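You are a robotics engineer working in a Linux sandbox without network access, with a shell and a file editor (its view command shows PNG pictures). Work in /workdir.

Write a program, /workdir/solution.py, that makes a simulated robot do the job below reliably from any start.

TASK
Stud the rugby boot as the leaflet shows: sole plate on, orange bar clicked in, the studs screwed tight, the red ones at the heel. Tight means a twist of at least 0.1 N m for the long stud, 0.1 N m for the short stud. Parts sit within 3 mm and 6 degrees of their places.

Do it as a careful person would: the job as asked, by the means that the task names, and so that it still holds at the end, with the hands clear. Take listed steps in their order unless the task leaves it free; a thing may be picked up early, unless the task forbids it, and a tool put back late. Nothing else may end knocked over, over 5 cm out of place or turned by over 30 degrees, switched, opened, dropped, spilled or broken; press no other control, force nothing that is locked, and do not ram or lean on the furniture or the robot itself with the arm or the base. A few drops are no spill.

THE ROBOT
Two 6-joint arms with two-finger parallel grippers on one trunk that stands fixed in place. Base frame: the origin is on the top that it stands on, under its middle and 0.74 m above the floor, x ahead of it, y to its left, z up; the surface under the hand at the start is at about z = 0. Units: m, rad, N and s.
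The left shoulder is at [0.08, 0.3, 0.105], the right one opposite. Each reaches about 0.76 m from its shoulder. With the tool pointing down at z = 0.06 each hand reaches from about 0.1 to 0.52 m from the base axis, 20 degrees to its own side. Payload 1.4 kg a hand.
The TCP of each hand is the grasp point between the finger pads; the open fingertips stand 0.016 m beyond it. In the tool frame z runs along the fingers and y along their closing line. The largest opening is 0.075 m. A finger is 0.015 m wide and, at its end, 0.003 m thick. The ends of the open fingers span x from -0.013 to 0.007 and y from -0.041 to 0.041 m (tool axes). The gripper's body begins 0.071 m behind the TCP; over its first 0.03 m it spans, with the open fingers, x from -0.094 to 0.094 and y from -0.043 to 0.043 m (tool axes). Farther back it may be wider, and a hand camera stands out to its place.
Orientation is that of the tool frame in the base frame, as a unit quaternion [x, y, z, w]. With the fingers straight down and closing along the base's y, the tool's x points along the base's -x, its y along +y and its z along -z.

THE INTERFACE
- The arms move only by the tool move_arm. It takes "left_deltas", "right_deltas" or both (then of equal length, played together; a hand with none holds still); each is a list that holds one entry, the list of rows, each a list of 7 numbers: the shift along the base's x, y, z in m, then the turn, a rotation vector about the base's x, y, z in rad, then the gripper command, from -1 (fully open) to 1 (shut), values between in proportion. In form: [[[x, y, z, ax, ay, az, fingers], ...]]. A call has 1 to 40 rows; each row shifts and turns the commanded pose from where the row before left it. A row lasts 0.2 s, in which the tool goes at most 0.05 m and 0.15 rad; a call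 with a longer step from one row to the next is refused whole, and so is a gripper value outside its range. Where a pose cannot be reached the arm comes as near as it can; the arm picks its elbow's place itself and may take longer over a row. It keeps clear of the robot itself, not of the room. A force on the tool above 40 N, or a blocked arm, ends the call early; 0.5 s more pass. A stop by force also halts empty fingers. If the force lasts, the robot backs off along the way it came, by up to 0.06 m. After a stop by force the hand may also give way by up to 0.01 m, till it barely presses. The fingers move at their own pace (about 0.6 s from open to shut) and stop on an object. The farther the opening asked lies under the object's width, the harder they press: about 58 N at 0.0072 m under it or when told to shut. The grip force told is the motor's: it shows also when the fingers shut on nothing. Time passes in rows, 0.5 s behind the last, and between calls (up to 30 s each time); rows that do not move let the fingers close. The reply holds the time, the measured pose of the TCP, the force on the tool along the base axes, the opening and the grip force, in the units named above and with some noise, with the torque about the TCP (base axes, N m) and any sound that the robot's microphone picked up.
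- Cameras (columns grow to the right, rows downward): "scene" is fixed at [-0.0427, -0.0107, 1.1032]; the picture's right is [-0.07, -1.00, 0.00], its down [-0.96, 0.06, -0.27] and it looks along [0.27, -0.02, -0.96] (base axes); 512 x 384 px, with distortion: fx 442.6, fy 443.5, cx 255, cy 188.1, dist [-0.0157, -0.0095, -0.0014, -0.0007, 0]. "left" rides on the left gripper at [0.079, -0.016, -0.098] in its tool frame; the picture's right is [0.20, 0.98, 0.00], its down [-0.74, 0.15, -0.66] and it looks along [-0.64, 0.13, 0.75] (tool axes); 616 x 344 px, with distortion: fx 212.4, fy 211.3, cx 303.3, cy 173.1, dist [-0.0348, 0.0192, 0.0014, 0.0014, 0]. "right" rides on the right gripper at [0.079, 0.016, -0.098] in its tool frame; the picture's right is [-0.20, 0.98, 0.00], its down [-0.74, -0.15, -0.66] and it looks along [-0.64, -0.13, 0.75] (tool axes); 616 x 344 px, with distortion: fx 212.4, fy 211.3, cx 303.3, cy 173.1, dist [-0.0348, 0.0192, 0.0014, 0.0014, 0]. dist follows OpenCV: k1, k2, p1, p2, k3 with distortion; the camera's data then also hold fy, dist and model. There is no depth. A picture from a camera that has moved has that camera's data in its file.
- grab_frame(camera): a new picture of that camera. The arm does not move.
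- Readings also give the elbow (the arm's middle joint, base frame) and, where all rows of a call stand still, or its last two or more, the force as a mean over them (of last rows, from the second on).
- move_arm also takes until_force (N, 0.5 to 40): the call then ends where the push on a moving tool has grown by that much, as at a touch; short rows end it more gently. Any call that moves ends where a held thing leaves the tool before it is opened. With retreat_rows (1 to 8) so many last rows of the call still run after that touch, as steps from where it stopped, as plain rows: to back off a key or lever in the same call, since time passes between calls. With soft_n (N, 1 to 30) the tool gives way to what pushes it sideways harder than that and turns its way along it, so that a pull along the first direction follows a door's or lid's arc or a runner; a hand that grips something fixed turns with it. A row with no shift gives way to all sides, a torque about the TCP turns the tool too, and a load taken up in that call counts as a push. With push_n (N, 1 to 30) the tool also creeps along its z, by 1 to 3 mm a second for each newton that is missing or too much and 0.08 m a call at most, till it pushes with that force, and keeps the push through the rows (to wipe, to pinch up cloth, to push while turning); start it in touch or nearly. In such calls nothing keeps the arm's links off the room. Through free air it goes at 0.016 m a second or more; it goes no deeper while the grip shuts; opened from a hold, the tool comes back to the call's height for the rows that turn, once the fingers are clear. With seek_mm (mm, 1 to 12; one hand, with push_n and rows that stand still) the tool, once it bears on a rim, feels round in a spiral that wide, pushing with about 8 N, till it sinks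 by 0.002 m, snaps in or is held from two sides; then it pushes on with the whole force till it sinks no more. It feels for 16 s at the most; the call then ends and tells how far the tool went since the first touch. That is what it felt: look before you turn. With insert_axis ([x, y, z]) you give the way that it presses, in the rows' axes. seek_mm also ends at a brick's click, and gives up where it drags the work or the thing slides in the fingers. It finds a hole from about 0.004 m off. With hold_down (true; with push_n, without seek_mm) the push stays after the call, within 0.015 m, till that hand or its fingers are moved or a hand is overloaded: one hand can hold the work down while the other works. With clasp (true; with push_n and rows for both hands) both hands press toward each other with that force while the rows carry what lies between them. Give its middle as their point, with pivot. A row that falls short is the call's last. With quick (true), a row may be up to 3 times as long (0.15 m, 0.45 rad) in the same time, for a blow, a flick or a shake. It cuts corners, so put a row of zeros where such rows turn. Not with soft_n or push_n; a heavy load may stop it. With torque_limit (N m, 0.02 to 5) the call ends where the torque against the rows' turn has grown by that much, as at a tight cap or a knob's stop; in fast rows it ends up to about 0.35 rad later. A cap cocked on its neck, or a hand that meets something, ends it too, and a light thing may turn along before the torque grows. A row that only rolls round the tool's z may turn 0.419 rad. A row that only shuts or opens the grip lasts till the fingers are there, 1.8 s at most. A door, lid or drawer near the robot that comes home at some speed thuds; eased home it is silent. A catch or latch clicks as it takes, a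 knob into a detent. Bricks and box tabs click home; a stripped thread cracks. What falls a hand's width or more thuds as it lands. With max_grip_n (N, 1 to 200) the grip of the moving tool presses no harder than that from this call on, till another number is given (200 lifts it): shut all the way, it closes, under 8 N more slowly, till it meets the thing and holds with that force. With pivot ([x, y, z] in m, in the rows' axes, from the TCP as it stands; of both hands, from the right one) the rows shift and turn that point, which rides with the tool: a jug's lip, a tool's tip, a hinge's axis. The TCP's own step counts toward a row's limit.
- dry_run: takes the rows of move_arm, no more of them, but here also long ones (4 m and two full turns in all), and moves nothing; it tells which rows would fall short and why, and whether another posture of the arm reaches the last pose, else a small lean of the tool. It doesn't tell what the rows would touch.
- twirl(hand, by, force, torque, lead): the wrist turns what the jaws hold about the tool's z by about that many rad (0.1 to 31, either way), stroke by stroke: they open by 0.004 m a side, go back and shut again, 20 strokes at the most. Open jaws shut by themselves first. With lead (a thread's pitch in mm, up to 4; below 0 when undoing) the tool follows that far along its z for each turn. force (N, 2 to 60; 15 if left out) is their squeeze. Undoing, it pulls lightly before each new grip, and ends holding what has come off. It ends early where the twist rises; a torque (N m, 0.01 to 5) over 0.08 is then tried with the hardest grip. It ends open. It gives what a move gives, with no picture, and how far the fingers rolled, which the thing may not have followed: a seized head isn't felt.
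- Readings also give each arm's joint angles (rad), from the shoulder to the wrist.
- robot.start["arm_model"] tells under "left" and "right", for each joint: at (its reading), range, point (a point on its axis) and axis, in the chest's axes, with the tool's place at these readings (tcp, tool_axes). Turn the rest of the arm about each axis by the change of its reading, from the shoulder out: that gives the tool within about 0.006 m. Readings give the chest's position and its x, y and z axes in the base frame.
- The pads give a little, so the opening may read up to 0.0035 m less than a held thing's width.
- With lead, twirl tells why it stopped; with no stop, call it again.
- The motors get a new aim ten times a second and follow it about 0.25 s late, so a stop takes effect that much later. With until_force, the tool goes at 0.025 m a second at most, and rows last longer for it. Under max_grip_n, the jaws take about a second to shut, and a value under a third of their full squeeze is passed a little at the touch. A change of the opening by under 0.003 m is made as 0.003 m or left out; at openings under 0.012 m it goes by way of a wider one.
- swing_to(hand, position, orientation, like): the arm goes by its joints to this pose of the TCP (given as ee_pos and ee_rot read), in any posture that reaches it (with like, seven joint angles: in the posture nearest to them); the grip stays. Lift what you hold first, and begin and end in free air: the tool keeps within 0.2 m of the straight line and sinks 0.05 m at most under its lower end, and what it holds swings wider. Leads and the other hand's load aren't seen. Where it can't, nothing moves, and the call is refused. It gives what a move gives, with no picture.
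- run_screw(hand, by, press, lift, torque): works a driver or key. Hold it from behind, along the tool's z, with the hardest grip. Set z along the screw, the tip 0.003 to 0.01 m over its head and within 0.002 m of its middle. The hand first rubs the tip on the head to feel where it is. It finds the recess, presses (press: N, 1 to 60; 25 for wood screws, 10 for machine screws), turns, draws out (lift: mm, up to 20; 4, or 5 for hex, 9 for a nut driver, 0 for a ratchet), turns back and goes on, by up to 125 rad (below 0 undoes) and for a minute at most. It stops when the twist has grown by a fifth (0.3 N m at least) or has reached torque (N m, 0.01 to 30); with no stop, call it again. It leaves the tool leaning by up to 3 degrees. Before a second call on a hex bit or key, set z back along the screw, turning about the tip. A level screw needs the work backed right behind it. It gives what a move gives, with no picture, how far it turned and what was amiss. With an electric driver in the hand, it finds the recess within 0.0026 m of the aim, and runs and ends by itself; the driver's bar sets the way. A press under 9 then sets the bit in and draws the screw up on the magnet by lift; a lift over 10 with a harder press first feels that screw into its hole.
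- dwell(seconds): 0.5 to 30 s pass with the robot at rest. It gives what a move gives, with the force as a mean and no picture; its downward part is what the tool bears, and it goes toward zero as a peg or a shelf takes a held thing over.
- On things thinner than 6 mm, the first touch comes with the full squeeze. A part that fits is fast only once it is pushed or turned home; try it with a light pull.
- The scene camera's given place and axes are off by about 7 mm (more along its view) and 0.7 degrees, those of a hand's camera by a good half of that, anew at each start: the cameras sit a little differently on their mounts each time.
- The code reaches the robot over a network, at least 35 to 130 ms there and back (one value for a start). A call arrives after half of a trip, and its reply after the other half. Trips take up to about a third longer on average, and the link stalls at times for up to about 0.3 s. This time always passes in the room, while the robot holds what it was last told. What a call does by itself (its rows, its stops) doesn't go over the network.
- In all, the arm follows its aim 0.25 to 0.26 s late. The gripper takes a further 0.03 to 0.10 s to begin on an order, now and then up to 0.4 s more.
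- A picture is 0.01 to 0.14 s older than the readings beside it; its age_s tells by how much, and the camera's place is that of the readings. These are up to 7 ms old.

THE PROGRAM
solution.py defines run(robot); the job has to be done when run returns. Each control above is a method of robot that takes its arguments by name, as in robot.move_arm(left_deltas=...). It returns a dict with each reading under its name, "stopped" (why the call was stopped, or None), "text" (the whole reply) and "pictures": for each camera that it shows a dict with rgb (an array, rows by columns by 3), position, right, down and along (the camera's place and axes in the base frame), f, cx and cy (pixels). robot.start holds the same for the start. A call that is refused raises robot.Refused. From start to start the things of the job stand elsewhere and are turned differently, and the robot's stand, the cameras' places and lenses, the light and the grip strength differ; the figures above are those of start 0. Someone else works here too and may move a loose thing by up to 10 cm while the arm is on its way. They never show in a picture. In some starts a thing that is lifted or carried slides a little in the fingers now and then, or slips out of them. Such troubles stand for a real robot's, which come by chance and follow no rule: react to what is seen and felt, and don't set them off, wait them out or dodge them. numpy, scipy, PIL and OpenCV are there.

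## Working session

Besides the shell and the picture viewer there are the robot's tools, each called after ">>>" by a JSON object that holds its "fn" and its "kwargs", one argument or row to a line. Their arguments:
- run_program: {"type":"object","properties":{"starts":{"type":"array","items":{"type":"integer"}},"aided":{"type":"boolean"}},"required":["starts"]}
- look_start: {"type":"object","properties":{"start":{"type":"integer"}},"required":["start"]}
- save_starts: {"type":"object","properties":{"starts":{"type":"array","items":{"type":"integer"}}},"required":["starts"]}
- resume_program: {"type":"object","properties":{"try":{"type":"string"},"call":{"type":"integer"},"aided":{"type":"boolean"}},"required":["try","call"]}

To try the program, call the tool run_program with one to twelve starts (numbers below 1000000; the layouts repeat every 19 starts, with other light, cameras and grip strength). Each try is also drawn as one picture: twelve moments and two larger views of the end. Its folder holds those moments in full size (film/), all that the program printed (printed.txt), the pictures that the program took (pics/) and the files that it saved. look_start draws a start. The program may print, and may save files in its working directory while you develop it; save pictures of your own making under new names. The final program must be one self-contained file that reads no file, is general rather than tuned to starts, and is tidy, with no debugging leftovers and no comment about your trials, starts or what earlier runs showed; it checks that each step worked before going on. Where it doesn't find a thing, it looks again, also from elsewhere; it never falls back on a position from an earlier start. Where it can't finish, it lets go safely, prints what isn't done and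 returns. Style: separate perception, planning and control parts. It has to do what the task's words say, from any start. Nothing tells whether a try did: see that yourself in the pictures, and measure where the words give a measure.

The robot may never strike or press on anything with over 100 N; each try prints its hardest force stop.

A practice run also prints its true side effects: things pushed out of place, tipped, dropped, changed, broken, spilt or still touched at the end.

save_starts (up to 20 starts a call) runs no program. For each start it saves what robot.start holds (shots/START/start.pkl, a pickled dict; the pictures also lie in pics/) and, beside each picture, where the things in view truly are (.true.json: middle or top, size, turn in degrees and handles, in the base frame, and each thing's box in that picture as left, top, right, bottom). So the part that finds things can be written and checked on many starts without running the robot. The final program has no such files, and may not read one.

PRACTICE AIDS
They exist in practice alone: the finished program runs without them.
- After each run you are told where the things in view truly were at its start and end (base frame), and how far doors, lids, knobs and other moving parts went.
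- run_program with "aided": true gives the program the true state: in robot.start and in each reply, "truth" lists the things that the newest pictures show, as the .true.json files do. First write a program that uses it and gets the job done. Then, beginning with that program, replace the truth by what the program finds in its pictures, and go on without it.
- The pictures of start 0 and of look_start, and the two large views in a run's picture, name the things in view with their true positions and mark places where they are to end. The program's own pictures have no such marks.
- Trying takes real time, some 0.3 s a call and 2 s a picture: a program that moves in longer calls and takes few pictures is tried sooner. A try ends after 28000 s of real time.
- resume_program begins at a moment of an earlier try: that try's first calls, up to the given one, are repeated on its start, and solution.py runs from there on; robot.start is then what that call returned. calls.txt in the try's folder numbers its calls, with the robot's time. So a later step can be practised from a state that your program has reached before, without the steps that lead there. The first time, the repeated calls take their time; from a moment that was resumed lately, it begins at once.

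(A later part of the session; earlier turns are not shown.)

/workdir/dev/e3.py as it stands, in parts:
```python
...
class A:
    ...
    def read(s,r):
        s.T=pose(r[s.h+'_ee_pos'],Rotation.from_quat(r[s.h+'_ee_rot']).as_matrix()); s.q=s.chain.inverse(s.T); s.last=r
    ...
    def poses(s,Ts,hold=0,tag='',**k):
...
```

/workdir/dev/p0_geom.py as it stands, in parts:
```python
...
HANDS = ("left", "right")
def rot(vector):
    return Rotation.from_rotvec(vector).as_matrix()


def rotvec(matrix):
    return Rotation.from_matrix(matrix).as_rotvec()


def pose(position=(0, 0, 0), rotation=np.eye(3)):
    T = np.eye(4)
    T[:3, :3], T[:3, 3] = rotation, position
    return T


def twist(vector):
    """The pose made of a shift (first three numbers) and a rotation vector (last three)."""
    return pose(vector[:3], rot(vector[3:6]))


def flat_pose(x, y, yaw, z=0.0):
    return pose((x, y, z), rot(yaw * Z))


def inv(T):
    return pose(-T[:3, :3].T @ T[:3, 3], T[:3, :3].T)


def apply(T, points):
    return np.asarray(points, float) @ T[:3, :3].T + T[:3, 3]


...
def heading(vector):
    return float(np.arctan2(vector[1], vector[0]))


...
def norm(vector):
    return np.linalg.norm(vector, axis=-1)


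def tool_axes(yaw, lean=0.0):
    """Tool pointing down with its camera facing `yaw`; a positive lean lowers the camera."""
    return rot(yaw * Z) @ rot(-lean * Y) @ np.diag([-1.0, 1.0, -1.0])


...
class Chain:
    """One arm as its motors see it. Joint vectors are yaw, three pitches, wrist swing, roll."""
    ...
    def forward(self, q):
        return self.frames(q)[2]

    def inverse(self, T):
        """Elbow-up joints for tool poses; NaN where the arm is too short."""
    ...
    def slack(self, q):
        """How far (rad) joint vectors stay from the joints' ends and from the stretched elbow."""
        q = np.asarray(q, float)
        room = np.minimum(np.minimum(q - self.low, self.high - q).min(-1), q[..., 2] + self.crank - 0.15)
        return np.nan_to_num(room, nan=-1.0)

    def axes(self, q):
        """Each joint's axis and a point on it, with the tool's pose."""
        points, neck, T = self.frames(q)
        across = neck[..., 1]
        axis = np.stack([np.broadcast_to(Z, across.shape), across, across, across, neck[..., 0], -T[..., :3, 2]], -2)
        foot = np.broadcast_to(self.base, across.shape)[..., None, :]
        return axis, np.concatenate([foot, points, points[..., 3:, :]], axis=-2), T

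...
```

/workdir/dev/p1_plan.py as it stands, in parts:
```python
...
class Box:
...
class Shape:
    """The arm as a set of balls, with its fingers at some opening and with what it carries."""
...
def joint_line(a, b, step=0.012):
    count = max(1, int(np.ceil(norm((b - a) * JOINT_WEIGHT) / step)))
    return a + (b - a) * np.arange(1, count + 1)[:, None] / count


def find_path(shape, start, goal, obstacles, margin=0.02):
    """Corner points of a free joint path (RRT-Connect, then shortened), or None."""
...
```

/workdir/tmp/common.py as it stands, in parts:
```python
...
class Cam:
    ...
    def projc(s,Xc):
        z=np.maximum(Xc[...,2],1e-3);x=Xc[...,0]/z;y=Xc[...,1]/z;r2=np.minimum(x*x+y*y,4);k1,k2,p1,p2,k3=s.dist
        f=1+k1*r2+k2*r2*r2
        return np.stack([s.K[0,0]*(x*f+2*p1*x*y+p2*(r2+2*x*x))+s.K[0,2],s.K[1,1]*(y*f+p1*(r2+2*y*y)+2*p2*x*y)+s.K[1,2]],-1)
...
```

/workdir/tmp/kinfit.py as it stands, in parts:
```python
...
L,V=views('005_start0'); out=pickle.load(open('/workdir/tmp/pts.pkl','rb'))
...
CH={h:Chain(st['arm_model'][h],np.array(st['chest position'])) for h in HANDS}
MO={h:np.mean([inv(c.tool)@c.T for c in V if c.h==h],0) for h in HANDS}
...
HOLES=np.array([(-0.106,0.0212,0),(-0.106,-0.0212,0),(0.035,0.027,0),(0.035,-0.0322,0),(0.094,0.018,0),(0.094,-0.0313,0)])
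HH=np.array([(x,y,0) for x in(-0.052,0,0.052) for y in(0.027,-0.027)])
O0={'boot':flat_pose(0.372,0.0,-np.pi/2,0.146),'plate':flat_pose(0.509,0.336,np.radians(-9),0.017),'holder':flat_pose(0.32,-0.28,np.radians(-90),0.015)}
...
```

```bash
cd /workdir; cat > dev/p2_calib.py <<'E'

class Calibration:
    """Where an arm's tool and camera truly are, given its motors' readings.

    The rows of `values` are the joints' offsets, their sag for each N m, their backlash, the twist of
    the camera on its mount and the twist of the arm's foot.
    """

    SPREAD = np.array([[0.012, 0.012, 0.012, 0.03, 0.03, 0.02], [1e-5, 0.0007, 0.001, 0.006, 0.01, 0.002],
                       [0.0015, 0.0005, 0.0005, 0.001, 0.001, 0.0015], [0.003] * 3 + [0.005] * 3,
                       [0.005, 0.003, 0.003, 0.004, 0.01, 0.004]])
    USUAL = np.array([[0] * 6, [0, 0.0006, 0.001, 0.007, 0.014, 0],
                      [-0.0035, -0.0005, 0, -0.0007, -0.001, -0.002], [0] * 6, [0] * 6])
    MASSES = np.array([1.4, 1.0, 0.45, 0.4, 0.6])

    def __init__(self, chain, mount):
        self.chain, self.mount, self.values = chain, mount, self.USUAL.copy()

    def weight(self, q):
        """The torque that the arm's own weight puts on each joint."""
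        axis, point, T = self.chain.axes(q)
        hand = T[..., :3, 3] + T[..., :3, :3] @ (-0.044, 0, -0.09)
        centres = np.stack([point[..., 1:3, :].mean(-2), point[..., 2:4, :].mean(-2),
                            point[..., 4, :] + 0.04 * axis[..., 4, :], point[..., 4, :], hand], axis=-2)
        borne = np.triu(np.ones((6, 6)))[:, 1:] * self.MASSES
        lever = borne @ centres - borne.sum(1)[:, None] * point
        return (np.cross(lever, -9.81 * Z) * axis).sum(-1)

    def bend(self, q, lag, values):
        return values[0] + values[1] * self.weight(q) + values[2] * lag

    def tool(self, q, lag, values=None):
        values = self.values if values is None else values
        return twist(values[4]) @ self.chain.forward(q + self.bend(q, lag, values))

    def lens(self, values=None):
        """The camera's pose in the tool frame."""
        return self.mount @ twist((self.values if values is None else values)[3])

    def camera(self, q, lag, values=None):
        return self.tool(q, lag, values) @ self.lens(values)

    def motors(self, T, lag=0.0):
        """The readings at which the tool truly has these poses."""
        true = self.chain.inverse(inv(twist(self.values[4])) @ T)
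        return true - self.bend(true - self.bend(true, lag, self.values), lag, self.values)
E
cat > tmp/fit0.py <<'E'
exec(open('/workdir/tmp/kinfit.py').read().split('def fit')[0])
exec(open('/workdir/dev/p2_calib.py').read())
CA={h:Calibration(CH[h],MO[h]) for h in HANDS}
HOLES*=1.006
def f(x):
    O={k:O0[k]@flat_pose(x[3*i],x[3*i+1],x[3*i+2],x[9]*(k=='boot')) for i,k in enumerate(O0)}
    R=[];p=x[10:].reshape(2,5,6)
    for i,kind,ids,uv,M,rms in out:
        c=V[i];C=CA[c.h].camera(c.q,np.tanh(c.e/0.004),Calibration.USUAL+p[HANDS.index(c.h)]*Calibration.SPREAD)
        R.append((c.projc(apply(inv(C)@O[kind],(HH if kind=='holder' else HOLES)[ids]))-uv).ravel()/0.8)
    f.O=O;f.rms=np.sqrt(np.mean(np.concatenate(R)**2))*0.8
    return np.concatenate(R+[x[10:],(x[3:5]-(0.0016,0.0026))*2000,x[6:9]*3000])
r=least_squares(f,np.zeros(70),loss='soft_l1',max_nfev=15,x_scale=np.r_[[0.003]*10,np.ones(60)]);f(r.x);print(f.rms)
for k,T in f.O.items(): print(k,T[:3,3],np.degrees(heading(T[:3,0])))
val={h:(Calibration.USUAL+r.x[10:].reshape(2,5,6)[i]*Calibration.SPREAD).round(5).tolist() for i,h in enumerate(HANDS)}
print(np.array(list(val.values()))*1000)
open('dev/cal0.py','w').write('CAL0=%r\nOBJ0={k:np.array(v) for k,v in %r.items()}\n'%(val,{k:T.tolist() for k,T in f.O.items()}))
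E
time python tmp/fit0.py
```

```text
0.4256572949900448
boot [ 0.3695 -0.0022  0.1416] -90.07773588312517
plate [0.511  0.3383 0.017 ] -9.276040842812828
holder [ 0.32  -0.28   0.015] -89.99897461109657
[[[ 11.13   7.29   0.22  31.3  -39.39  18.2 ]
  [ -0.     0.83   0.77   7.28  15.35   0.  ]
  [ -4.24  -0.64   0.04  -0.73  -1.54  -2.68]
  [ -0.42  -0.99  -3.6    0.34   2.28   0.97]
  [ 10.61   1.83  -2.43   0.41 -19.44   0.23]]

 [[ -6.87  -0.34  -2.55  30.87  25.83  -1.93]
  [  0.     0.76   1.17   8.22  19.46  -0.  ]
  [ -3.77  -0.25  -0.07  -0.78  -0.96  -1.59]
  [  4.09  -0.31   2.35   5.84   2.13   0.81]
  [  9.49  -2.32  -3.37   0.8  -14.05  -0.02]]]
real	0m17.261s
user	0m18.416s
sys	0m0.160s
```

```bash
cd /workdir; cat > dev/x_arm.py <<'E'

import pickle,time
np.set_printoptions(precision=4, suppress=True, linewidth=170)
LOG=[]
PINCH=np.array([-0.002,0,0.010])
def at(point,R,inhand=PINCH): return pose(np.array(point)-R@inhand,R)
def between(A,B,step=0.01,turn=0.06,inhand=PINCH):
    a,b=apply(A,inhand),apply(B,inhand); w=rotvec(B[:3,:3]@A[:3,:3].T); n=int(max(1,np.ceil(norm(b-a)/step),np.ceil(norm(w)/turn)))
    return np.array([at(a+(b-a)*k/n,rot(w*k/n)@A[:3,:3],inhand) for k in range(1,n+1)])
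class Arm:
    DEAD=np.array([0.0048,0.015,0.014,0.014,0.016,0.014])
    def __init__(s,robot,h):
        s.r=robot;s.h=h;st=robot.start
        s.chain=Chain(MODEL[h],np.array([0,0,0.105]))
        s.read(st); s.lead=np.zeros(6); s.lag=np.zeros(6); s.g=-1.
        m=np.array(MOUNT[h]); s.cal=Calibration(s.chain,m); s.cal.values=np.array(CAL0[h])
    def read(s,r):
        s.M=pose(r[s.h+'_ee_pos'],Rotation.from_quat(r[s.h+'_ee_rot']).as_matrix()); s.q=s.chain.inverse(s.M); s.last=r
    @property
    def T(s): return s.cal.tool(s.q,s.lag)
    def shape(s,load=()): return Shape(s.chain,s.cal.mount[:3,3],(1-s.g)/2*0.075,load)
    def call(s,name,tag='',**k):
        r=getattr(s.r,name)(**k); LOG.append((name,tag,k,r))
        if 'clock' in r: s.read(r)
        return r
    def rows(s,rows,tag='',**k): return s.call('move_arm',tag,**{s.h+'_deltas':[[[float(v) for v in r] for r in rows]]},**k)
    def drive(s,path,rest=1,tag='',free=True,**k):
        assert np.isfinite(path).all() and (s.chain.slack(path)>0.0).all(),('out of reach',path[-1])
        cmd=s.chain.forward(s.q+s.lead); prev=s.q.copy(); lead=s.lead.copy(); rows=[]; lag=s.lag.copy()
        for q in path:
            mv=abs(q-prev)>0.0008; lag=np.where(mv,np.sign(q-prev),lag); lead=np.where(mv,s.DEAD*lag,lead); prev=np.where(mv,q,prev)
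            T=s.chain.forward(prev+lead); d=T[:3,3]-cmd[:3,3]; w=rotvec(T[:3,:3]@cmd[:3,:3].T); n=int(max(1,np.ceil(norm(d)/0.048),np.ceil(norm(w)/0.145)))
            rows+=[np.r_[d/n,w/n,s.g]]*n; cmd=T
        rows+=[np.r_[np.zeros(6),s.g]]*rest
        for i in range(0,len(rows),40):
            r=s.rows(rows[i:i+40],tag,**k)
            if r['stopped']: print('  stopped',tag,r['stopped']);break
        s.err=s.q-path[-1]; s.lag=lag; s.lead=lead if free else prev+lead-s.q
        return r
    def follow(s,Ts,**k):
        q=s.cal.motors(Ts); lag=s.lag.copy(); prev=s.cal.motors(s.T); out=[]
        for x in q:
            lag=np.clip(lag+(x-prev)/0.003,-1,1); prev=x; out.append(x-s.cal.values[2]*lag)
        return s.drive(np.array(out),**k)
    def line(s,T,step=0.01,turn=0.06,**k): return s.follow(between(s.T,T,step,turn),**k)
    def reach(s,T,n=2,step=0.01,tol=0.0005):
        for i in range(n):
            s.line(T,step); e=apply(s.T,PINCH)-apply(T,PINCH); print('  reach',(s.err*1000).round(1),(e*1000).round(1))
            if norm(e)<tol: break
    def travel(s,T,obs,load=()):
        q=s.cal.motors(T); assert s.chain.slack(q)>0.02,('unreachable',q)
        q0=s.q; path=find_path(s.shape(load),q0,q,obs); assert path is not None
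        Q=[]
        for c in path: Q+=list(joint_line(q0,c,0.025)); q0=c
        s.drive(np.array(Q),tag='travel'); print('  travel',(s.err*1000).round(1))
    def grip(s,opening,n=4,**k):
        s.g=float(np.clip(1-2*opening/0.075,-1,1)); r=s.rows([np.r_[np.zeros(6),s.g]]*n,'grip',**k); print('  grip',r[s.h+'_opening'],r[s.h+'_grasp_force']); return r
    def shot(s,tag=''):
        r=s.call('grab_frame',tag,camera=s.h); LOG[-1][3]['state']=(s.q,s.lag,s.T,s.cal.camera(s.q,s.lag)); return r
    def show(s,tag,name=None):
        r=s.last; P=apply(s.T,PINCH); extra=[l for l in r['text'].split('\n') if not l.startswith(('clock','left_','right_','chest','left j','right j','truth'))]
        print(tag,'t',r['clock'],'pinch',(P*1000).round(1),'F',r[s.h+'_wrist_force'],'M',r[s.h+'_wrist_torque'],'op',r[s.h+'_opening'],r['stopped'],extra)
        if name:
            ts=things(r,name)
            if ts: t=min(ts,key=lambda t:norm(np.array(t['centre'])-P)); print('      ',{k:v for k,v in t.items() if k not in('box','size')})
def things(r,name): return [t for t in r.get('truth',[]) if t['name']==name]
def room(st,boot):
    obs=[Box(boot,(-0.16,-0.06,0.04),(0.16,0.06,0.15)),Box(boot,(-0.15,-0.09,0),(0.15,0.06,0.08)),Box(pose(),(-0.1,-0.06,0),(0.07,0.06,1))]
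    for t in TRUTH0:
        T=flat_pose(*t['centre'][:2],np.radians(t['yaw'])); sx,sy,sz=t['size']
        if t['name']=='leaflet':
            obs.append(Box(T@pose((0,-0.0965,0),rot(-0.47*X)),(-0.21,0,0),(0.21,0.1,0.3)))
        else: obs.append(Box(T,(-sx/2,-sy/2,0),(sx/2,sy/2,t['foot_top_z'][1])))
    return obs
HOLES=np.array([(-0.106,0.0212,0),(-0.106,-0.0212,0),(0.035,0.027,0),(0.035,-0.0322,0),(0.094,0.018,0),(0.094,-0.0313,0)])*1.006
def run(robot):
    LOG.append(('start','',{},robot.start))
    try: work(robot,Arm(robot,'left'),Arm(robot,'right'),room(robot.start,flat_pose(0.37,0,-np.pi/2)))
    finally: pickle.dump(LOG,open('log.pkl','wb'))
E
cat >> tmp/fit0.py <<'E'
open('dev/cal0.py','a').write('MODEL=%r\nMOUNT=%r\nTRUTH0=%r\n'%(st['arm_model'],{h:MO[h].tolist() for h in HANDS},st['truth']))
E
python tmp/fit0.py >/dev/null
cat > dev/x1.py <<'E'
def work(robot,L,R,obs):
    S=np.array([0.293,-0.332,0.015]); B=OBJ0['boot']; H=apply(B,HOLES[5])
    A=tool_axes(0.0,0.35)
    R.g=0.0
    R.travel(at(S+0.05*Z,A),obs); R.shot()
    R.reach(at(S+0.010*Z,A)); R.shot(); R.show('at stud','long stud')
    R.grip(0); R.shot(); R.show('gripped','long stud')
    R.reach(at(S+0.06*Z,A),1); R.shot(); R.show('lifted','long stud')
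    A=tool_axes(0.6,0.35)
    R.travel(at(H+0.05*Z,A),obs); R.shot(); R.show('over','long stud'); print('hole',H)
    R.reach(at(H+0.022*Z,A),3); R.shot(); R.show('near','long stud')
    R.line(at(H+0.008*Z,A),0.002,until_force=6,free=False); R.shot(); R.show('down','long stud')
E
mk(){ cat dev/p0_geom.py dev/p1_plan.py dev/p2_calib.py dev/cal0.py dev/x_arm.py $1 > solution.py; }; mk dev/x1.py; python -c "import solution"
cat > mkx <<'E'
#!/bin/bash
cd /workdir; cat dev/p0_geom.py dev/p1_plan.py dev/p2_calib.py dev/cal0.py dev/x_arm.py "$@" > solution.py; python -c "import solution"
E
chmod +x mkx
```

```text
(no output)
```

>>> {"fn": "run_program", "kwargs": {
  "starts": [0],
  "aided": true
}}

```text
start 0: the program ran to its end; ended at 22 s after 17 calls; force stops 0; side effects: boot stud2 is still touched; picture: runs/006_start0/film.png
truly, at the start (base frame, m): sole plate middle [0.509, 0.336, 0.015], turned -9.0 degrees; torsion bar middle [0.256, 0.108, 0.007], turned 61.0 degrees; long stud middle [0.43, -0.173, 0.009], turned 2.0 degrees; long stud middle [0.293, -0.332, 0.022], turned -90.0 degrees; short stud middle [0.152, -0.091, 0.009], turned -133.0 degrees; short stud middle [0.154, -0.168, 0.009], turned -71.0 degrees; short stud middle [0.428, -0.287, 0.009], turned 61.0 degrees; short stud middle [0.482, -0.372, 0.009], turned -43.0 degrees; stud holder middle [0.32, -0.28, 0.008], turned -90.0 degrees; sole plate rest middle [0.51, 0.34, 0.006], turned -9.0 degrees; leaflet middle [0.616, -0.069, 0.133], turned -104.0 degrees
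truly, at the end (base frame, m): sole plate middle [0.509, 0.336, 0.015], turned -9.0 degrees; torsion bar middle [0.256, 0.108, 0.007], turned 61.0 degrees; long stud middle [0.43, -0.173, 0.009], turned 2.0 degrees; long stud middle [0.331, -0.099, 0.152], turned -56.0 degrees; short stud middle [0.152, -0.091, 0.009], turned -133.0 degrees; short stud middle [0.154, -0.168, 0.009], turned -71.0 degrees; short stud middle [0.428, -0.287, 0.009], turned 61.0 degrees; short stud middle [0.482, -0.372, 0.009], turned -43.0 degrees; sole plate rest middle [0.51, 0.34, 0.006], turned -9.0 degrees; stud holder middle [0.319, -0.28, 0.008], turned -90.0 degrees; leaflet middle [0.616, -0.069, 0.133], turned -104.0 degrees
  travel [ 2.9  4.1 -2.9  1.7  3.   5.7]
  reach [-6.9  3.5 -1.  22.6 -2.5 -7.7] [-5.7 -0.6 -1.4]
  reach [  4.6  -8.6   4.5 -25.9   1.1   4.9] [5.6 0.  1.7]
at stud t 7.5 pinch [ 298.6 -332.    26.7] F [4.8, -1.0, 2.9] M [-0.05, 0.09, -0.1] op 0.0381 None []
       {'name': 'long stud', 'centre': [0.293, -0.332, 0.022], 'yaw': -90.0, 'tilt': 0, 'foot_top_z': [0.008, 0.036]}
  grip 0.0156 58.5
gripped t 9.2 pinch [ 299.  -331.9   26.7] F [4.1, -1.1, 0.2] M [-0.02, 0.06, -0.1] op 0.0156 None []
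       {'name': 'long stud', 'centre': [0.293, -0.331, 0.022], 'yaw': -90.0, 'tilt': 1, 'foot_top_z': [0.008, 0.036]}
  reach [-5.2 -4.5  6.  -0.1  8.1 -4.7] [-1.4  1.  -0.8]
lifted t 11.0 pinch [ 291.6 -331.    74.2] F [0.6, 1.8, -3.8] M [-0.11, -0.09, 0.02] op 0.0156 None []
       {'name': 'long stud', 'centre': [0.285, -0.33, 0.07], 'yaw': -91.0, 'tilt': 2, 'foot_top_z': [0.055, 0.084]}
  travel [  2.6   2.2   2.9   5.6 -13.5   3. ]
over t 16.2 pinch [338.3 -99.9 190. ] F [-5.4, -4.7, -6.0] M [0.06, -0.02, 0.07] op 0.0156 None []
       {'name': 'long stud', 'centre': [0.333, -0.102, 0.186], 'yaw': -56.0, 'tilt': 2, 'foot_top_z': [0.171, 0.2]}
hole [ 0.3379 -0.0967  0.1416]
  reach [-2.2  7.8 -5.   0.4 13.1 -5.3] [ 0.   2.3 -1.1]
  reach [-0.4  1.5 -4.1 -0.1 -7.3 11.9] [ 1.9 -1.   0.7]
  reach [-0.3 -2.9  3.6 -4.   0.9 -8.6] [-0.2  0.4  0.1]
near t 19.7 pinch [337.7 -96.3 163.7] F [4.0, 2.9, 2.8] M [-0.09, -0.03, 0.05] op 0.0156 None []
       {'name': 'long stud', 'centre': [0.333, -0.098, 0.159], 'yaw': -57.0, 'tilt': 2, 'foot_top_z': [0.145, 0.173]}
down t 22.3 pinch [336.4 -97.4 156.4] F [3.5, 2.6, 6.2] M [0.03, 0.15, -0.03] op 0.0156 None []
       {'name': 'long stud', 'centre': [0.331, -0.099, 0.152], 'yaw': -56.0, 'tilt': 1, 'foot_top_z': [0.138, 0.166]}
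```

```bash
cd /workdir; cat > dev/x2.py <<'E'
def work(robot,L,R,obs):
    B=OBJ0['boot']; H=apply(B,HOLES[5]); out=[]
    cmd=R.M.copy()
    def go(q,rest=1,n=1,tag=''):
        nonlocal cmd
        q0=R.chain.inverse(cmd); rows=[]
        for k in range(1,n+1):
            T=R.chain.forward(q0+(q-q0)*k/n); rows.append(np.r_[T[:3,3]-cmd[:3,3],rotvec(T[:3,:3]@cmd[:3,:3].T),-1]); cmd=T
        R.rows(rows+[np.r_[np.zeros(6),-1]]*rest); out.append((tag,q,R.q.copy(),R.last['clock']))
    for T in (at((0.3,-0.33,0.08),tool_axes(0,0.35)),at((0.34,-0.2,0.22),tool_axes(0.6,0.35))):
        q=R.chain.inverse(T); go(q,1,20,'travel'); go(q,5,1,'wait'); go(q,15,1,'wait')
        d=0
        for step in [0.003]*14+[-0.003]*22+[0.003]*16+[0.03,-0.03,0.03,-0.03,0.06,-0.06,0.06,-0.06,0.0,0.0]:
            d+=step; go(q+d,1,1,'step')
        for n in (1,3,10):
            for step in (0.06,-0.06): d+=step; go(q+d,1,n,'n%d'%n)
    pickle.dump(out,open('out.pkl','wb'))
E
./mkx dev/x2.py
```

```text
(no output)
```

>>> {"fn": "run_program", "kwargs": {
  "starts": [0]
}}

```text
start 0: the program crashed; ended at 65 s after 60 calls; force stops 0; side effects: none; picture: runs/007_start0/film.png
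truly, at the start (base frame, m): sole plate middle [0.509, 0.336, 0.015], turned -9.0 degrees; torsion bar middle [0.256, 0.108, 0.007], turned 61.0 degrees; long stud middle [0.43, -0.173, 0.009], turned 2.0 degrees; long stud middle [0.293, -0.332, 0.022], turned -90.0 degrees; short stud middle [0.152, -0.091, 0.009], turned -133.0 degrees; short stud middle [0.154, -0.168, 0.009], turned -71.0 degrees; short stud middle [0.428, -0.287, 0.009], turned 61.0 degrees; short stud middle [0.482, -0.372, 0.009], turned -43.0 degrees; stud holder middle [0.32, -0.28, 0.008], turned -90.0 degrees; sole plate rest middle [0.51, 0.34, 0.006], turned -9.0 degrees; leaflet middle [0.616, -0.069, 0.133], turned -104.0 degrees
truly, at the end (base frame, m): sole plate middle [0.509, 0.336, 0.015], turned -9.0 degrees; torsion bar middle [0.256, 0.108, 0.007], turned 61.0 degrees; long stud middle [0.43, -0.173, 0.009], turned 2.0 degrees; long stud middle [0.293, -0.332, 0.022], turned -90.0 degrees; short stud middle [0.152, -0.091, 0.009], turned -133.0 degrees; short stud middle [0.154, -0.168, 0.009], turned -71.0 degrees; short stud middle [0.428, -0.287, 0.009], turned 61.0 degrees; short stud middle [0.482, -0.372, 0.009], turned -43.0 degrees; stud holder middle [0.32, -0.28, 0.008], turned -90.0 degrees; sole plate rest middle [0.51, 0.34, 0.006], turned -9.0 degrees; leaflet middle [0.616, -0.069, 0.133], turned -104.0 degrees
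Traceback (most recent call last):
  File "solution.py", line 434, in run
    try: work(robot,Arm(robot,'left'),Arm(robot,'right'),room(robot.start,flat_pose(0.37,0,-np.pi/2)))
         ~~~~^^^^^^^^^^^^^^^^^^^^^^^^^^^^^^^^^^^^^^^^^^^^^^^^^^^^^^^^^^^^^^^^^^^^^^^^^^^^^^^^^^^^^^^^^
  File "solution.py", line 449, in work
    d+=step; go(q+d,1,1,'step')
             ~~^^^^^^^^^^^^^^^^
  File "solution.py", line 444, in go
    R.rows(rows+[np.r_[np.zeros(6),-1]]*rest); out.append((tag,q,R.q.copy(),R.last['clock']))
    ~~~~~~^^^^^^^^^^^^^^^^^^^^^^^^^^^^^^^^^^^
  File "solution.py", line 382, in rows
    def rows(s,rows,tag='',**k): return s.call('move_arm',tag,**{s.h+'_deltas':[[[float(v) for v in r] for r in rows]]},**k)
                                        ~~~~~~^^^^^^^^^^^^^^^^^^^^^^^^^^^^^^^^^^^^^^^^^^^^^^^^^^^^^^^^^^^^^^^^^^^^^^^^^^^^^^
  File "solution.py", line 379, in call
    r=getattr(s.r,name)(**k); LOG.append((name,tag,k,r))
Refused: row 1 steps farther than a row can; nothing moved
```

```bash
cd /workdir; sed -i 's/go(q+d,/go(q+d*np.array([1,1,-1,1,1,1]),/g' dev/x2.py; ./mkx dev/x2.py
```

```text
(no output)
```

>>> {"fn": "run_program", "kwargs": {
  "starts": [0],
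  "aided": true
}}

```text
start 0: the program ran to its end; ended at 161 s after 142 calls; force stops 0; side effects: none; picture: runs/008_start0/film.png
truly, at the start (base frame, m): sole plate middle [0.509, 0.336, 0.015], turned -9.0 degrees; torsion bar middle [0.256, 0.108, 0.007], turned 61.0 degrees; long stud middle [0.43, -0.173, 0.009], turned 2.0 degrees; long stud middle [0.293, -0.332, 0.022], turned -90.0 degrees; short stud middle [0.152, -0.091, 0.009], turned -133.0 degrees; short stud middle [0.154, -0.168, 0.009], turned -71.0 degrees; short stud middle [0.428, -0.287, 0.009], turned 61.0 degrees; short stud middle [0.482, -0.372, 0.009], turned -43.0 degrees; stud holder middle [0.32, -0.28, 0.008], turned -90.0 degrees; sole plate rest middle [0.51, 0.34, 0.006], turned -9.0 degrees; leaflet middle [0.616, -0.069, 0.133], turned -104.0 degrees
truly, at the end (base frame, m): sole plate middle [0.509, 0.336, 0.015], turned -9.0 degrees; torsion bar middle [0.256, 0.108, 0.007], turned 61.0 degrees; long stud middle [0.43, -0.173, 0.009], turned 2.0 degrees; long stud middle [0.293, -0.332, 0.022], turned -90.0 degrees; short stud middle [0.152, -0.091, 0.009], turned -133.0 degrees; short stud middle [0.154, -0.168, 0.009], turned -71.0 degrees; short stud middle [0.428, -0.287, 0.009], turned 61.0 degrees; short stud middle [0.482, -0.372, 0.009], turned -43.0 degrees; sole plate rest middle [0.51, 0.34, 0.006], turned -9.0 degrees; stud holder middle [0.32, -0.28, 0.008], turned -90.0 degrees; leaflet middle [0.616, -0.069, 0.133], turned -104.0 degrees
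```

```bash
cd /workdir; python - <<'E'
import pickle,numpy as np
np.set_printoptions(precision=1,suppress=True,linewidth=170,formatter={'float':lambda x:'%6.1f'%x})
o=pickle.load(open('runs/008_start0/out.pkl','rb')); S=np.array([1,1,-1,1,1,1])
p=None
for tag,q,r,t in o[:71]+o[71:74]+o[-18:]:
    if p is not None: print(tag.ljust(6),'%5.0f'%((q-p[0])[0]*1000),'e',(q-r)*1000*S,'moved',(r-p[1])*1000*S)
    p=(q,r)
E
```

```text
wait       0 e [  -7.8  -17.1  -16.8  -16.6   13.4    9.2] moved [  -0.2    0.8    0.6   -0.2    0.4    2.2]
wait       0 e [  -7.3  -16.5  -15.5  -16.0   13.2    8.7] moved [  -0.6   -0.7   -1.3   -0.6    0.2    0.5]
step       3 e [  -5.6   -9.4   -9.8  -10.4   16.2   13.2] moved [   1.4   -4.1   -2.7   -2.6    0.0   -1.5]
step       3 e [  -2.3   -7.1   -6.2   -6.7   14.1   10.6] moved [  -0.4    0.7   -0.6   -0.7    5.0    5.6]
step       3 e [  -1.3   -5.2   -3.7   -3.2   15.2   11.9] moved [   2.0    1.1    0.4   -0.4    2.0    1.7]
step       3 e [  -0.7   -2.0   -0.1    0.2   18.6   15.1] moved [   2.4   -0.2   -0.6   -0.4   -0.4   -0.3]
step       3 e [   3.2    2.4    4.0    3.4    9.7    9.1] moved [  -0.9   -1.4   -1.1   -0.3   12.0    9.0]
step       3 e [   6.2    4.8    6.7    6.2   10.4   10.5] moved [   0.0    0.5    0.4    0.2    2.3    1.6]
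step       3 e [   4.2    6.1    8.2    5.4   12.2   10.4] moved [   5.0    1.8    1.5    3.8    1.2    3.0]
step       3 e [   0.0    6.9   11.9    7.4   16.4   10.2] moved [   7.2    2.2   -0.7    1.0   -1.2    3.3]
step       3 e [   1.3    8.1   12.5    7.4   15.9   13.4] moved [   1.7    1.8    2.4    3.0    3.4   -0.2]
step       3 e [   3.0    6.1   13.2    8.1   13.0   12.4] moved [   1.3    5.0    2.3    2.3    5.9    4.0]
step       3 e [   3.2    7.6   14.0   10.3   13.6   10.5] moved [   2.8    1.5    2.2    0.8    2.4    5.0]
step       3 e [   2.7   10.4   18.6   10.6   15.1    9.0] moved [   3.5    0.2   -1.7    2.7    1.6    4.5]
step       3 e [   4.1    9.5   15.6   10.3    7.1    5.1] moved [   1.6    4.0    6.1    3.3   10.9    6.9]
step       3 e [   6.2    7.7   16.3    9.3    9.0    7.0] moved [   0.9    4.7    2.3    4.0    1.2    1.1]
step      -3 e [   4.1    4.7   12.9    5.8    5.7    3.1] moved [  -0.9    0.0    0.4    0.5    0.3    0.8]
step      -3 e [   3.0    1.7    9.5    2.7    4.7    2.0] moved [  -1.9   -0.0    0.4    0.1   -2.0   -1.9]
step      -3 e [  -2.2    0.7    7.4    1.0    4.1    0.9] moved [   2.2   -2.0   -0.9   -1.3   -2.4   -1.9]
step      -3 e [  -4.8   -2.3    4.4   -2.0    1.0   -2.5] moved [  -0.4    0.0    0.0    0.0    0.1    0.4]
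step      -3 e [  -4.5   -6.0    0.5   -5.3   -2.5   -4.7] moved [  -3.3    0.7    0.9    0.3    0.4   -0.8]
step      -3 e [  -5.5   -9.2   -2.7   -8.3   -5.7   -7.6] moved [  -1.9    0.2    0.1    0.0    0.3   -0.2]
step      -3 e [  -2.5  -11.9   -6.4  -10.4   -7.9  -10.6] moved [  -6.0   -0.3    0.7   -1.0   -0.8    0.0]
step      -3 e [  -7.5  -14.0   -9.3  -11.6   -8.0   -7.9] moved [   2.1   -0.8   -0.1   -1.8   -3.0   -5.7]
step      -3 e [  -6.9  -11.5   -9.1   -8.4  -10.0   -6.3] moved [  -3.6   -5.5   -3.2   -6.1   -1.0   -4.6]
step      -3 e [  -5.8  -14.1  -11.0  -10.6  -11.7   -9.6] moved [  -4.2   -0.4   -1.1   -0.8   -1.3    0.3]
step      -3 e [  -5.1  -11.0  -11.6   -9.2  -13.6   -8.0] moved [  -3.6   -6.1   -2.4   -4.4   -1.1   -4.6]
step      -3 e [  -4.3  -14.5  -12.5  -11.3  -14.7   -9.2] moved [  -3.8    0.5   -2.1   -0.9   -1.9   -1.9]
step      -3 e [  -2.9   -9.6   -9.6  -12.2  -16.7  -10.5] moved [  -4.4   -8.0   -5.9   -2.0   -1.0   -1.7]
step      -3 e [  -6.1  -13.8  -13.2  -14.5   -3.7   -3.8] moved [   0.2    1.2    0.6   -0.7  -16.0   -9.7]
step      -3 e [  -8.3  -11.1  -12.0  -12.6   -5.8   -7.6] moved [  -0.8   -5.7   -4.2   -4.9   -0.9    0.8]
step      -3 e [  -5.1  -13.5  -13.1  -12.3   -9.4   -6.5] moved [  -6.2   -0.6   -1.9   -3.2    0.6   -4.1]
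step      -3 e [  -8.4   -6.2  -10.3  -13.7  -11.1   -9.2] moved [   0.3  -10.2   -5.8   -1.7   -1.3   -0.2]
step      -3 e [  -6.3  -12.4  -13.9  -13.6  -10.6   -9.9] moved [  -5.1    3.2    0.6   -3.1   -3.5   -2.4]
step      -3 e [  -6.6  -11.8  -13.2  -14.3  -11.4   -7.7] moved [  -2.6   -3.6   -3.7   -2.3   -2.2   -5.1]
step      -3 e [  -2.6   -8.8   -7.8   -8.5  -14.3   -9.5] moved [  -7.0   -6.0   -8.4   -8.8   -0.1   -1.2]
step      -3 e [  -3.0  -10.0   -9.9  -12.2  -15.5  -11.4] moved [  -2.7   -1.8   -0.9    0.7   -1.7   -1.1]
step      -3 e [  -3.0   -9.1  -10.7  -10.1  -15.4  -11.7] moved [  -3.0   -3.9   -2.2   -5.1   -3.1   -2.7]
step       3 e [  -0.9   -6.1   -6.9   -6.3  -12.1   -7.8] moved [   0.9   -0.0   -0.8   -0.8   -0.3   -0.8]
step       3 e [   1.2   -3.4   -4.5   -3.9  -11.1   -5.6] moved [   0.9    0.3    0.6    0.6    2.0    0.8]
step       3 e [   2.5   -2.5   -2.9   -2.1   -7.6   -3.0] moved [   1.8    2.1    1.4    1.2   -0.5    0.4]
step       3 e [   5.5    0.5    0.1    0.9   -4.6   -0.0] moved [   0.0    0.0   -0.0    0.0    0.0    0.0]
step       3 e [   7.5    2.7    3.3    4.6   -3.5    2.3] moved [   1.0    0.8   -0.2   -0.8    2.0    0.7]
step       3 e [   8.1    5.6    6.3    7.7   -0.0    5.6] moved [   2.4    0.1    0.0   -0.1   -0.5   -0.3]
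step       3 e [   7.9    9.6    9.1    9.3    3.8    9.6] moved [   3.2   -1.0    0.1    1.4   -0.8   -1.0]
step       3 e [   3.5    5.7   12.8    9.6    6.9    9.5] moved [   7.4    6.9   -0.6    2.7   -0.1    3.1]
step       3 e [   6.9    6.3   15.5    8.5    7.9    8.3] moved [  -0.3    2.4    0.3    4.1    2.0    4.2]
step       3 e [   8.9    9.0   17.8   10.9    8.6    8.7] moved [   1.0    0.3    0.6    0.6    2.3    2.6]
step       3 e [   7.8   12.1   19.7   12.4    9.6    7.9] moved [   4.0   -0.2    1.1    1.5    2.0    3.8]
step       3 e [   7.0   10.0   15.2    8.7    9.5    9.1] moved [   3.9    5.2    7.5    6.7    3.1    1.8]
step       3 e [   6.0    4.5   14.2    7.7   11.5    8.0] moved [   4.0    8.4    4.0    4.0    0.9    4.2]
step       3 e [   3.4    7.6   15.8    7.1   13.7   10.6] moved [   5.6   -0.0    1.5    3.6    0.9    0.4]
step       3 e [   1.6   10.6   18.3   11.5   16.6   10.2] moved [   4.7   -0.1    0.5   -1.4    0.0    3.3]
step       3 e [   5.0    5.9   16.5    8.1    9.1    4.2] moved [  -0.4    7.7    4.7    6.4   10.5    9.1]
step      30 e [   4.1    8.7   15.8    9.0   15.3   11.2] moved [  30.9   27.2   30.8   29.0   23.8   22.9]
step     -30 e [ -10.8  -11.9  -11.1  -12.4   -8.9   -5.9] moved [ -15.2   -9.4   -3.1   -8.5   -5.8  -12.9]
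step      30 e [   3.5   11.5   18.0    6.2   13.4   10.0] moved [  15.8    6.6    0.9   11.3    7.6   14.1]
step     -30 e [  -7.6  -16.7  -12.4  -13.0   -9.1   -7.2] moved [ -19.0   -1.8    0.5  -10.8   -7.5  -12.8]
step      60 e [   5.0   16.1   22.2   13.5   11.8   11.1] moved [  47.4   27.1   25.3   33.5   39.1   41.8]
step     -60 e [  -3.3  -16.1  -16.3  -18.2  -13.7   -6.7] moved [ -51.7  -27.8  -21.5  -28.4  -34.5  -42.2]
step      60 e [   6.5   12.0   19.5   13.2   15.6    9.0] moved [  50.2   31.9   24.2   28.6   30.7   44.3]
step     -60 e [  -5.0   -9.9  -10.6  -12.3  -13.0  -11.0] moved [ -48.5  -38.1  -29.9  -34.5  -31.5  -40.0]
step       0 e [  -5.8   -9.4   -9.9   -9.7  -10.4   -6.5] moved [   0.7   -0.6   -0.7   -2.6   -2.6   -4.5]
step       0 e [  -5.8   -9.4   -9.9   -9.7  -10.4   -6.5] moved [   0.0    0.0   -0.0    0.0    0.0    0.0]
n1        60 e [   8.9    8.4   17.2   13.6    9.0    7.4] moved [  45.3   42.3   32.9   36.7   40.5   46.1]
n1       -60 e [  -7.4   -8.3  -10.2  -13.2  -10.6  -11.0] moved [ -43.7  -43.4  -32.6  -33.2  -40.4  -41.6]
n3        60 e [   3.8   11.3   15.6    8.0   14.3    9.8] moved [  48.8   40.5   34.2   38.8   35.1   39.3]
n3       -60 e [  -7.1  -12.6   -9.8   -8.6  -10.0   -7.2] moved [ -49.1  -36.2  -34.6  -43.3  -35.7  -43.0]
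n10       60 e [   4.4    6.3   18.1    9.1   13.3   11.0] moved [  48.4   41.1   32.1   42.3   36.8   41.7]
n10      -60 e [  -6.0  -18.1  -13.9  -13.2   -9.6   -8.7] moved [ -49.6  -35.6  -28.1  -37.8  -37.1  -40.3]
travel   436 e [   8.4   10.5   11.2    8.2    7.7   11.4] moved [ 421.5  239.3  767.7  488.9    5.9   88.2]
wait       0 e [   8.1    9.3    9.7    5.5    7.9   12.1] moved [   0.3    1.2    1.6    2.7   -0.2   -0.8]
wait       0 e [   7.5   10.2   10.1    7.2    7.7   10.3] moved [   0.6   -0.9   -0.4   -1.7    0.2    1.8]
step      21 e [   7.1    8.7   12.7    8.6    7.7    9.5] moved [  21.5   22.5   18.4   19.6   20.9   21.9]
step       3 e [   5.3    9.3    9.2    3.5   10.8    8.7] moved [   4.7    2.4    6.5    8.1   -0.0    3.8]
step      30 e [   2.0   10.6    9.6    8.0   14.9   13.0] moved [  33.4   28.7   29.5   25.5   25.9   25.7]
step     -30 e [  -1.7  -18.9  -22.0  -19.8  -12.2  -13.3] moved [ -26.3   -0.4    1.7   -2.2   -2.9   -3.7]
step      30 e [   7.0   12.0   14.3   11.3   10.4   15.1] moved [  21.3   -1.0   -6.3   -1.1    7.4    1.6]
step     -30 e [  -1.2  -18.5  -18.1  -16.0  -14.1  -11.7] moved [ -21.9    0.6    2.4   -2.7   -5.5   -3.2]
step      60 e [   4.6   10.8   14.5   11.8   11.2   12.5] moved [  54.3   30.7   27.4   32.2   34.7   35.8]
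step     -60 e [  -0.5  -22.5  -22.4  -20.6  -14.7  -14.5] moved [ -55.0  -26.7  -23.1  -27.6  -34.1  -33.0]
step      60 e [   3.4   10.1   13.0   10.3   17.1    9.1] moved [  56.2   27.4   24.6   29.1   28.3   36.3]
step     -60 e [  -4.2  -20.2  -17.8  -18.2  -11.9  -13.1] moved [ -52.5  -29.7  -29.2  -31.5  -31.1  -37.7]
step       0 e [  -4.2  -18.8  -12.2  -11.9   -9.6  -11.4] moved [   0.0   -1.5   -5.6   -6.3   -2.3   -1.7]
step       0 e [  -4.0  -19.5  -13.0  -12.0   -9.6  -11.6] moved [  -0.2    0.7    0.8    0.1    0.1    0.2]
n1        60 e [   3.4   15.3   15.7   12.2   15.5   11.6] moved [  52.7   25.2   31.3   35.8   34.9   36.8]
n1       -60 e [  -1.4  -21.0  -17.5  -18.9  -14.3  -11.9] moved [ -55.3  -23.8  -26.9  -28.9  -30.3  -36.5]
n3        60 e [   1.8   11.7   13.0    9.0   17.5   10.7] moved [  56.9   27.3   29.5   32.1   28.3   37.4]
n3       -60 e [  -3.8  -20.8  -18.9  -16.3  -13.4   -9.3] moved [ -54.4  -27.5  -28.1  -34.7  -29.1  -40.0]
n10       60 e [   2.7   13.5   15.0   11.7   13.8   14.3] moved [  53.5   25.7   26.0   32.0   32.8   36.4]
n10      -60 e [  -3.6  -20.1  -11.4  -11.4  -15.5   -9.3] moved [ -53.7  -26.4  -33.5  -36.8  -30.8  -36.5]
```

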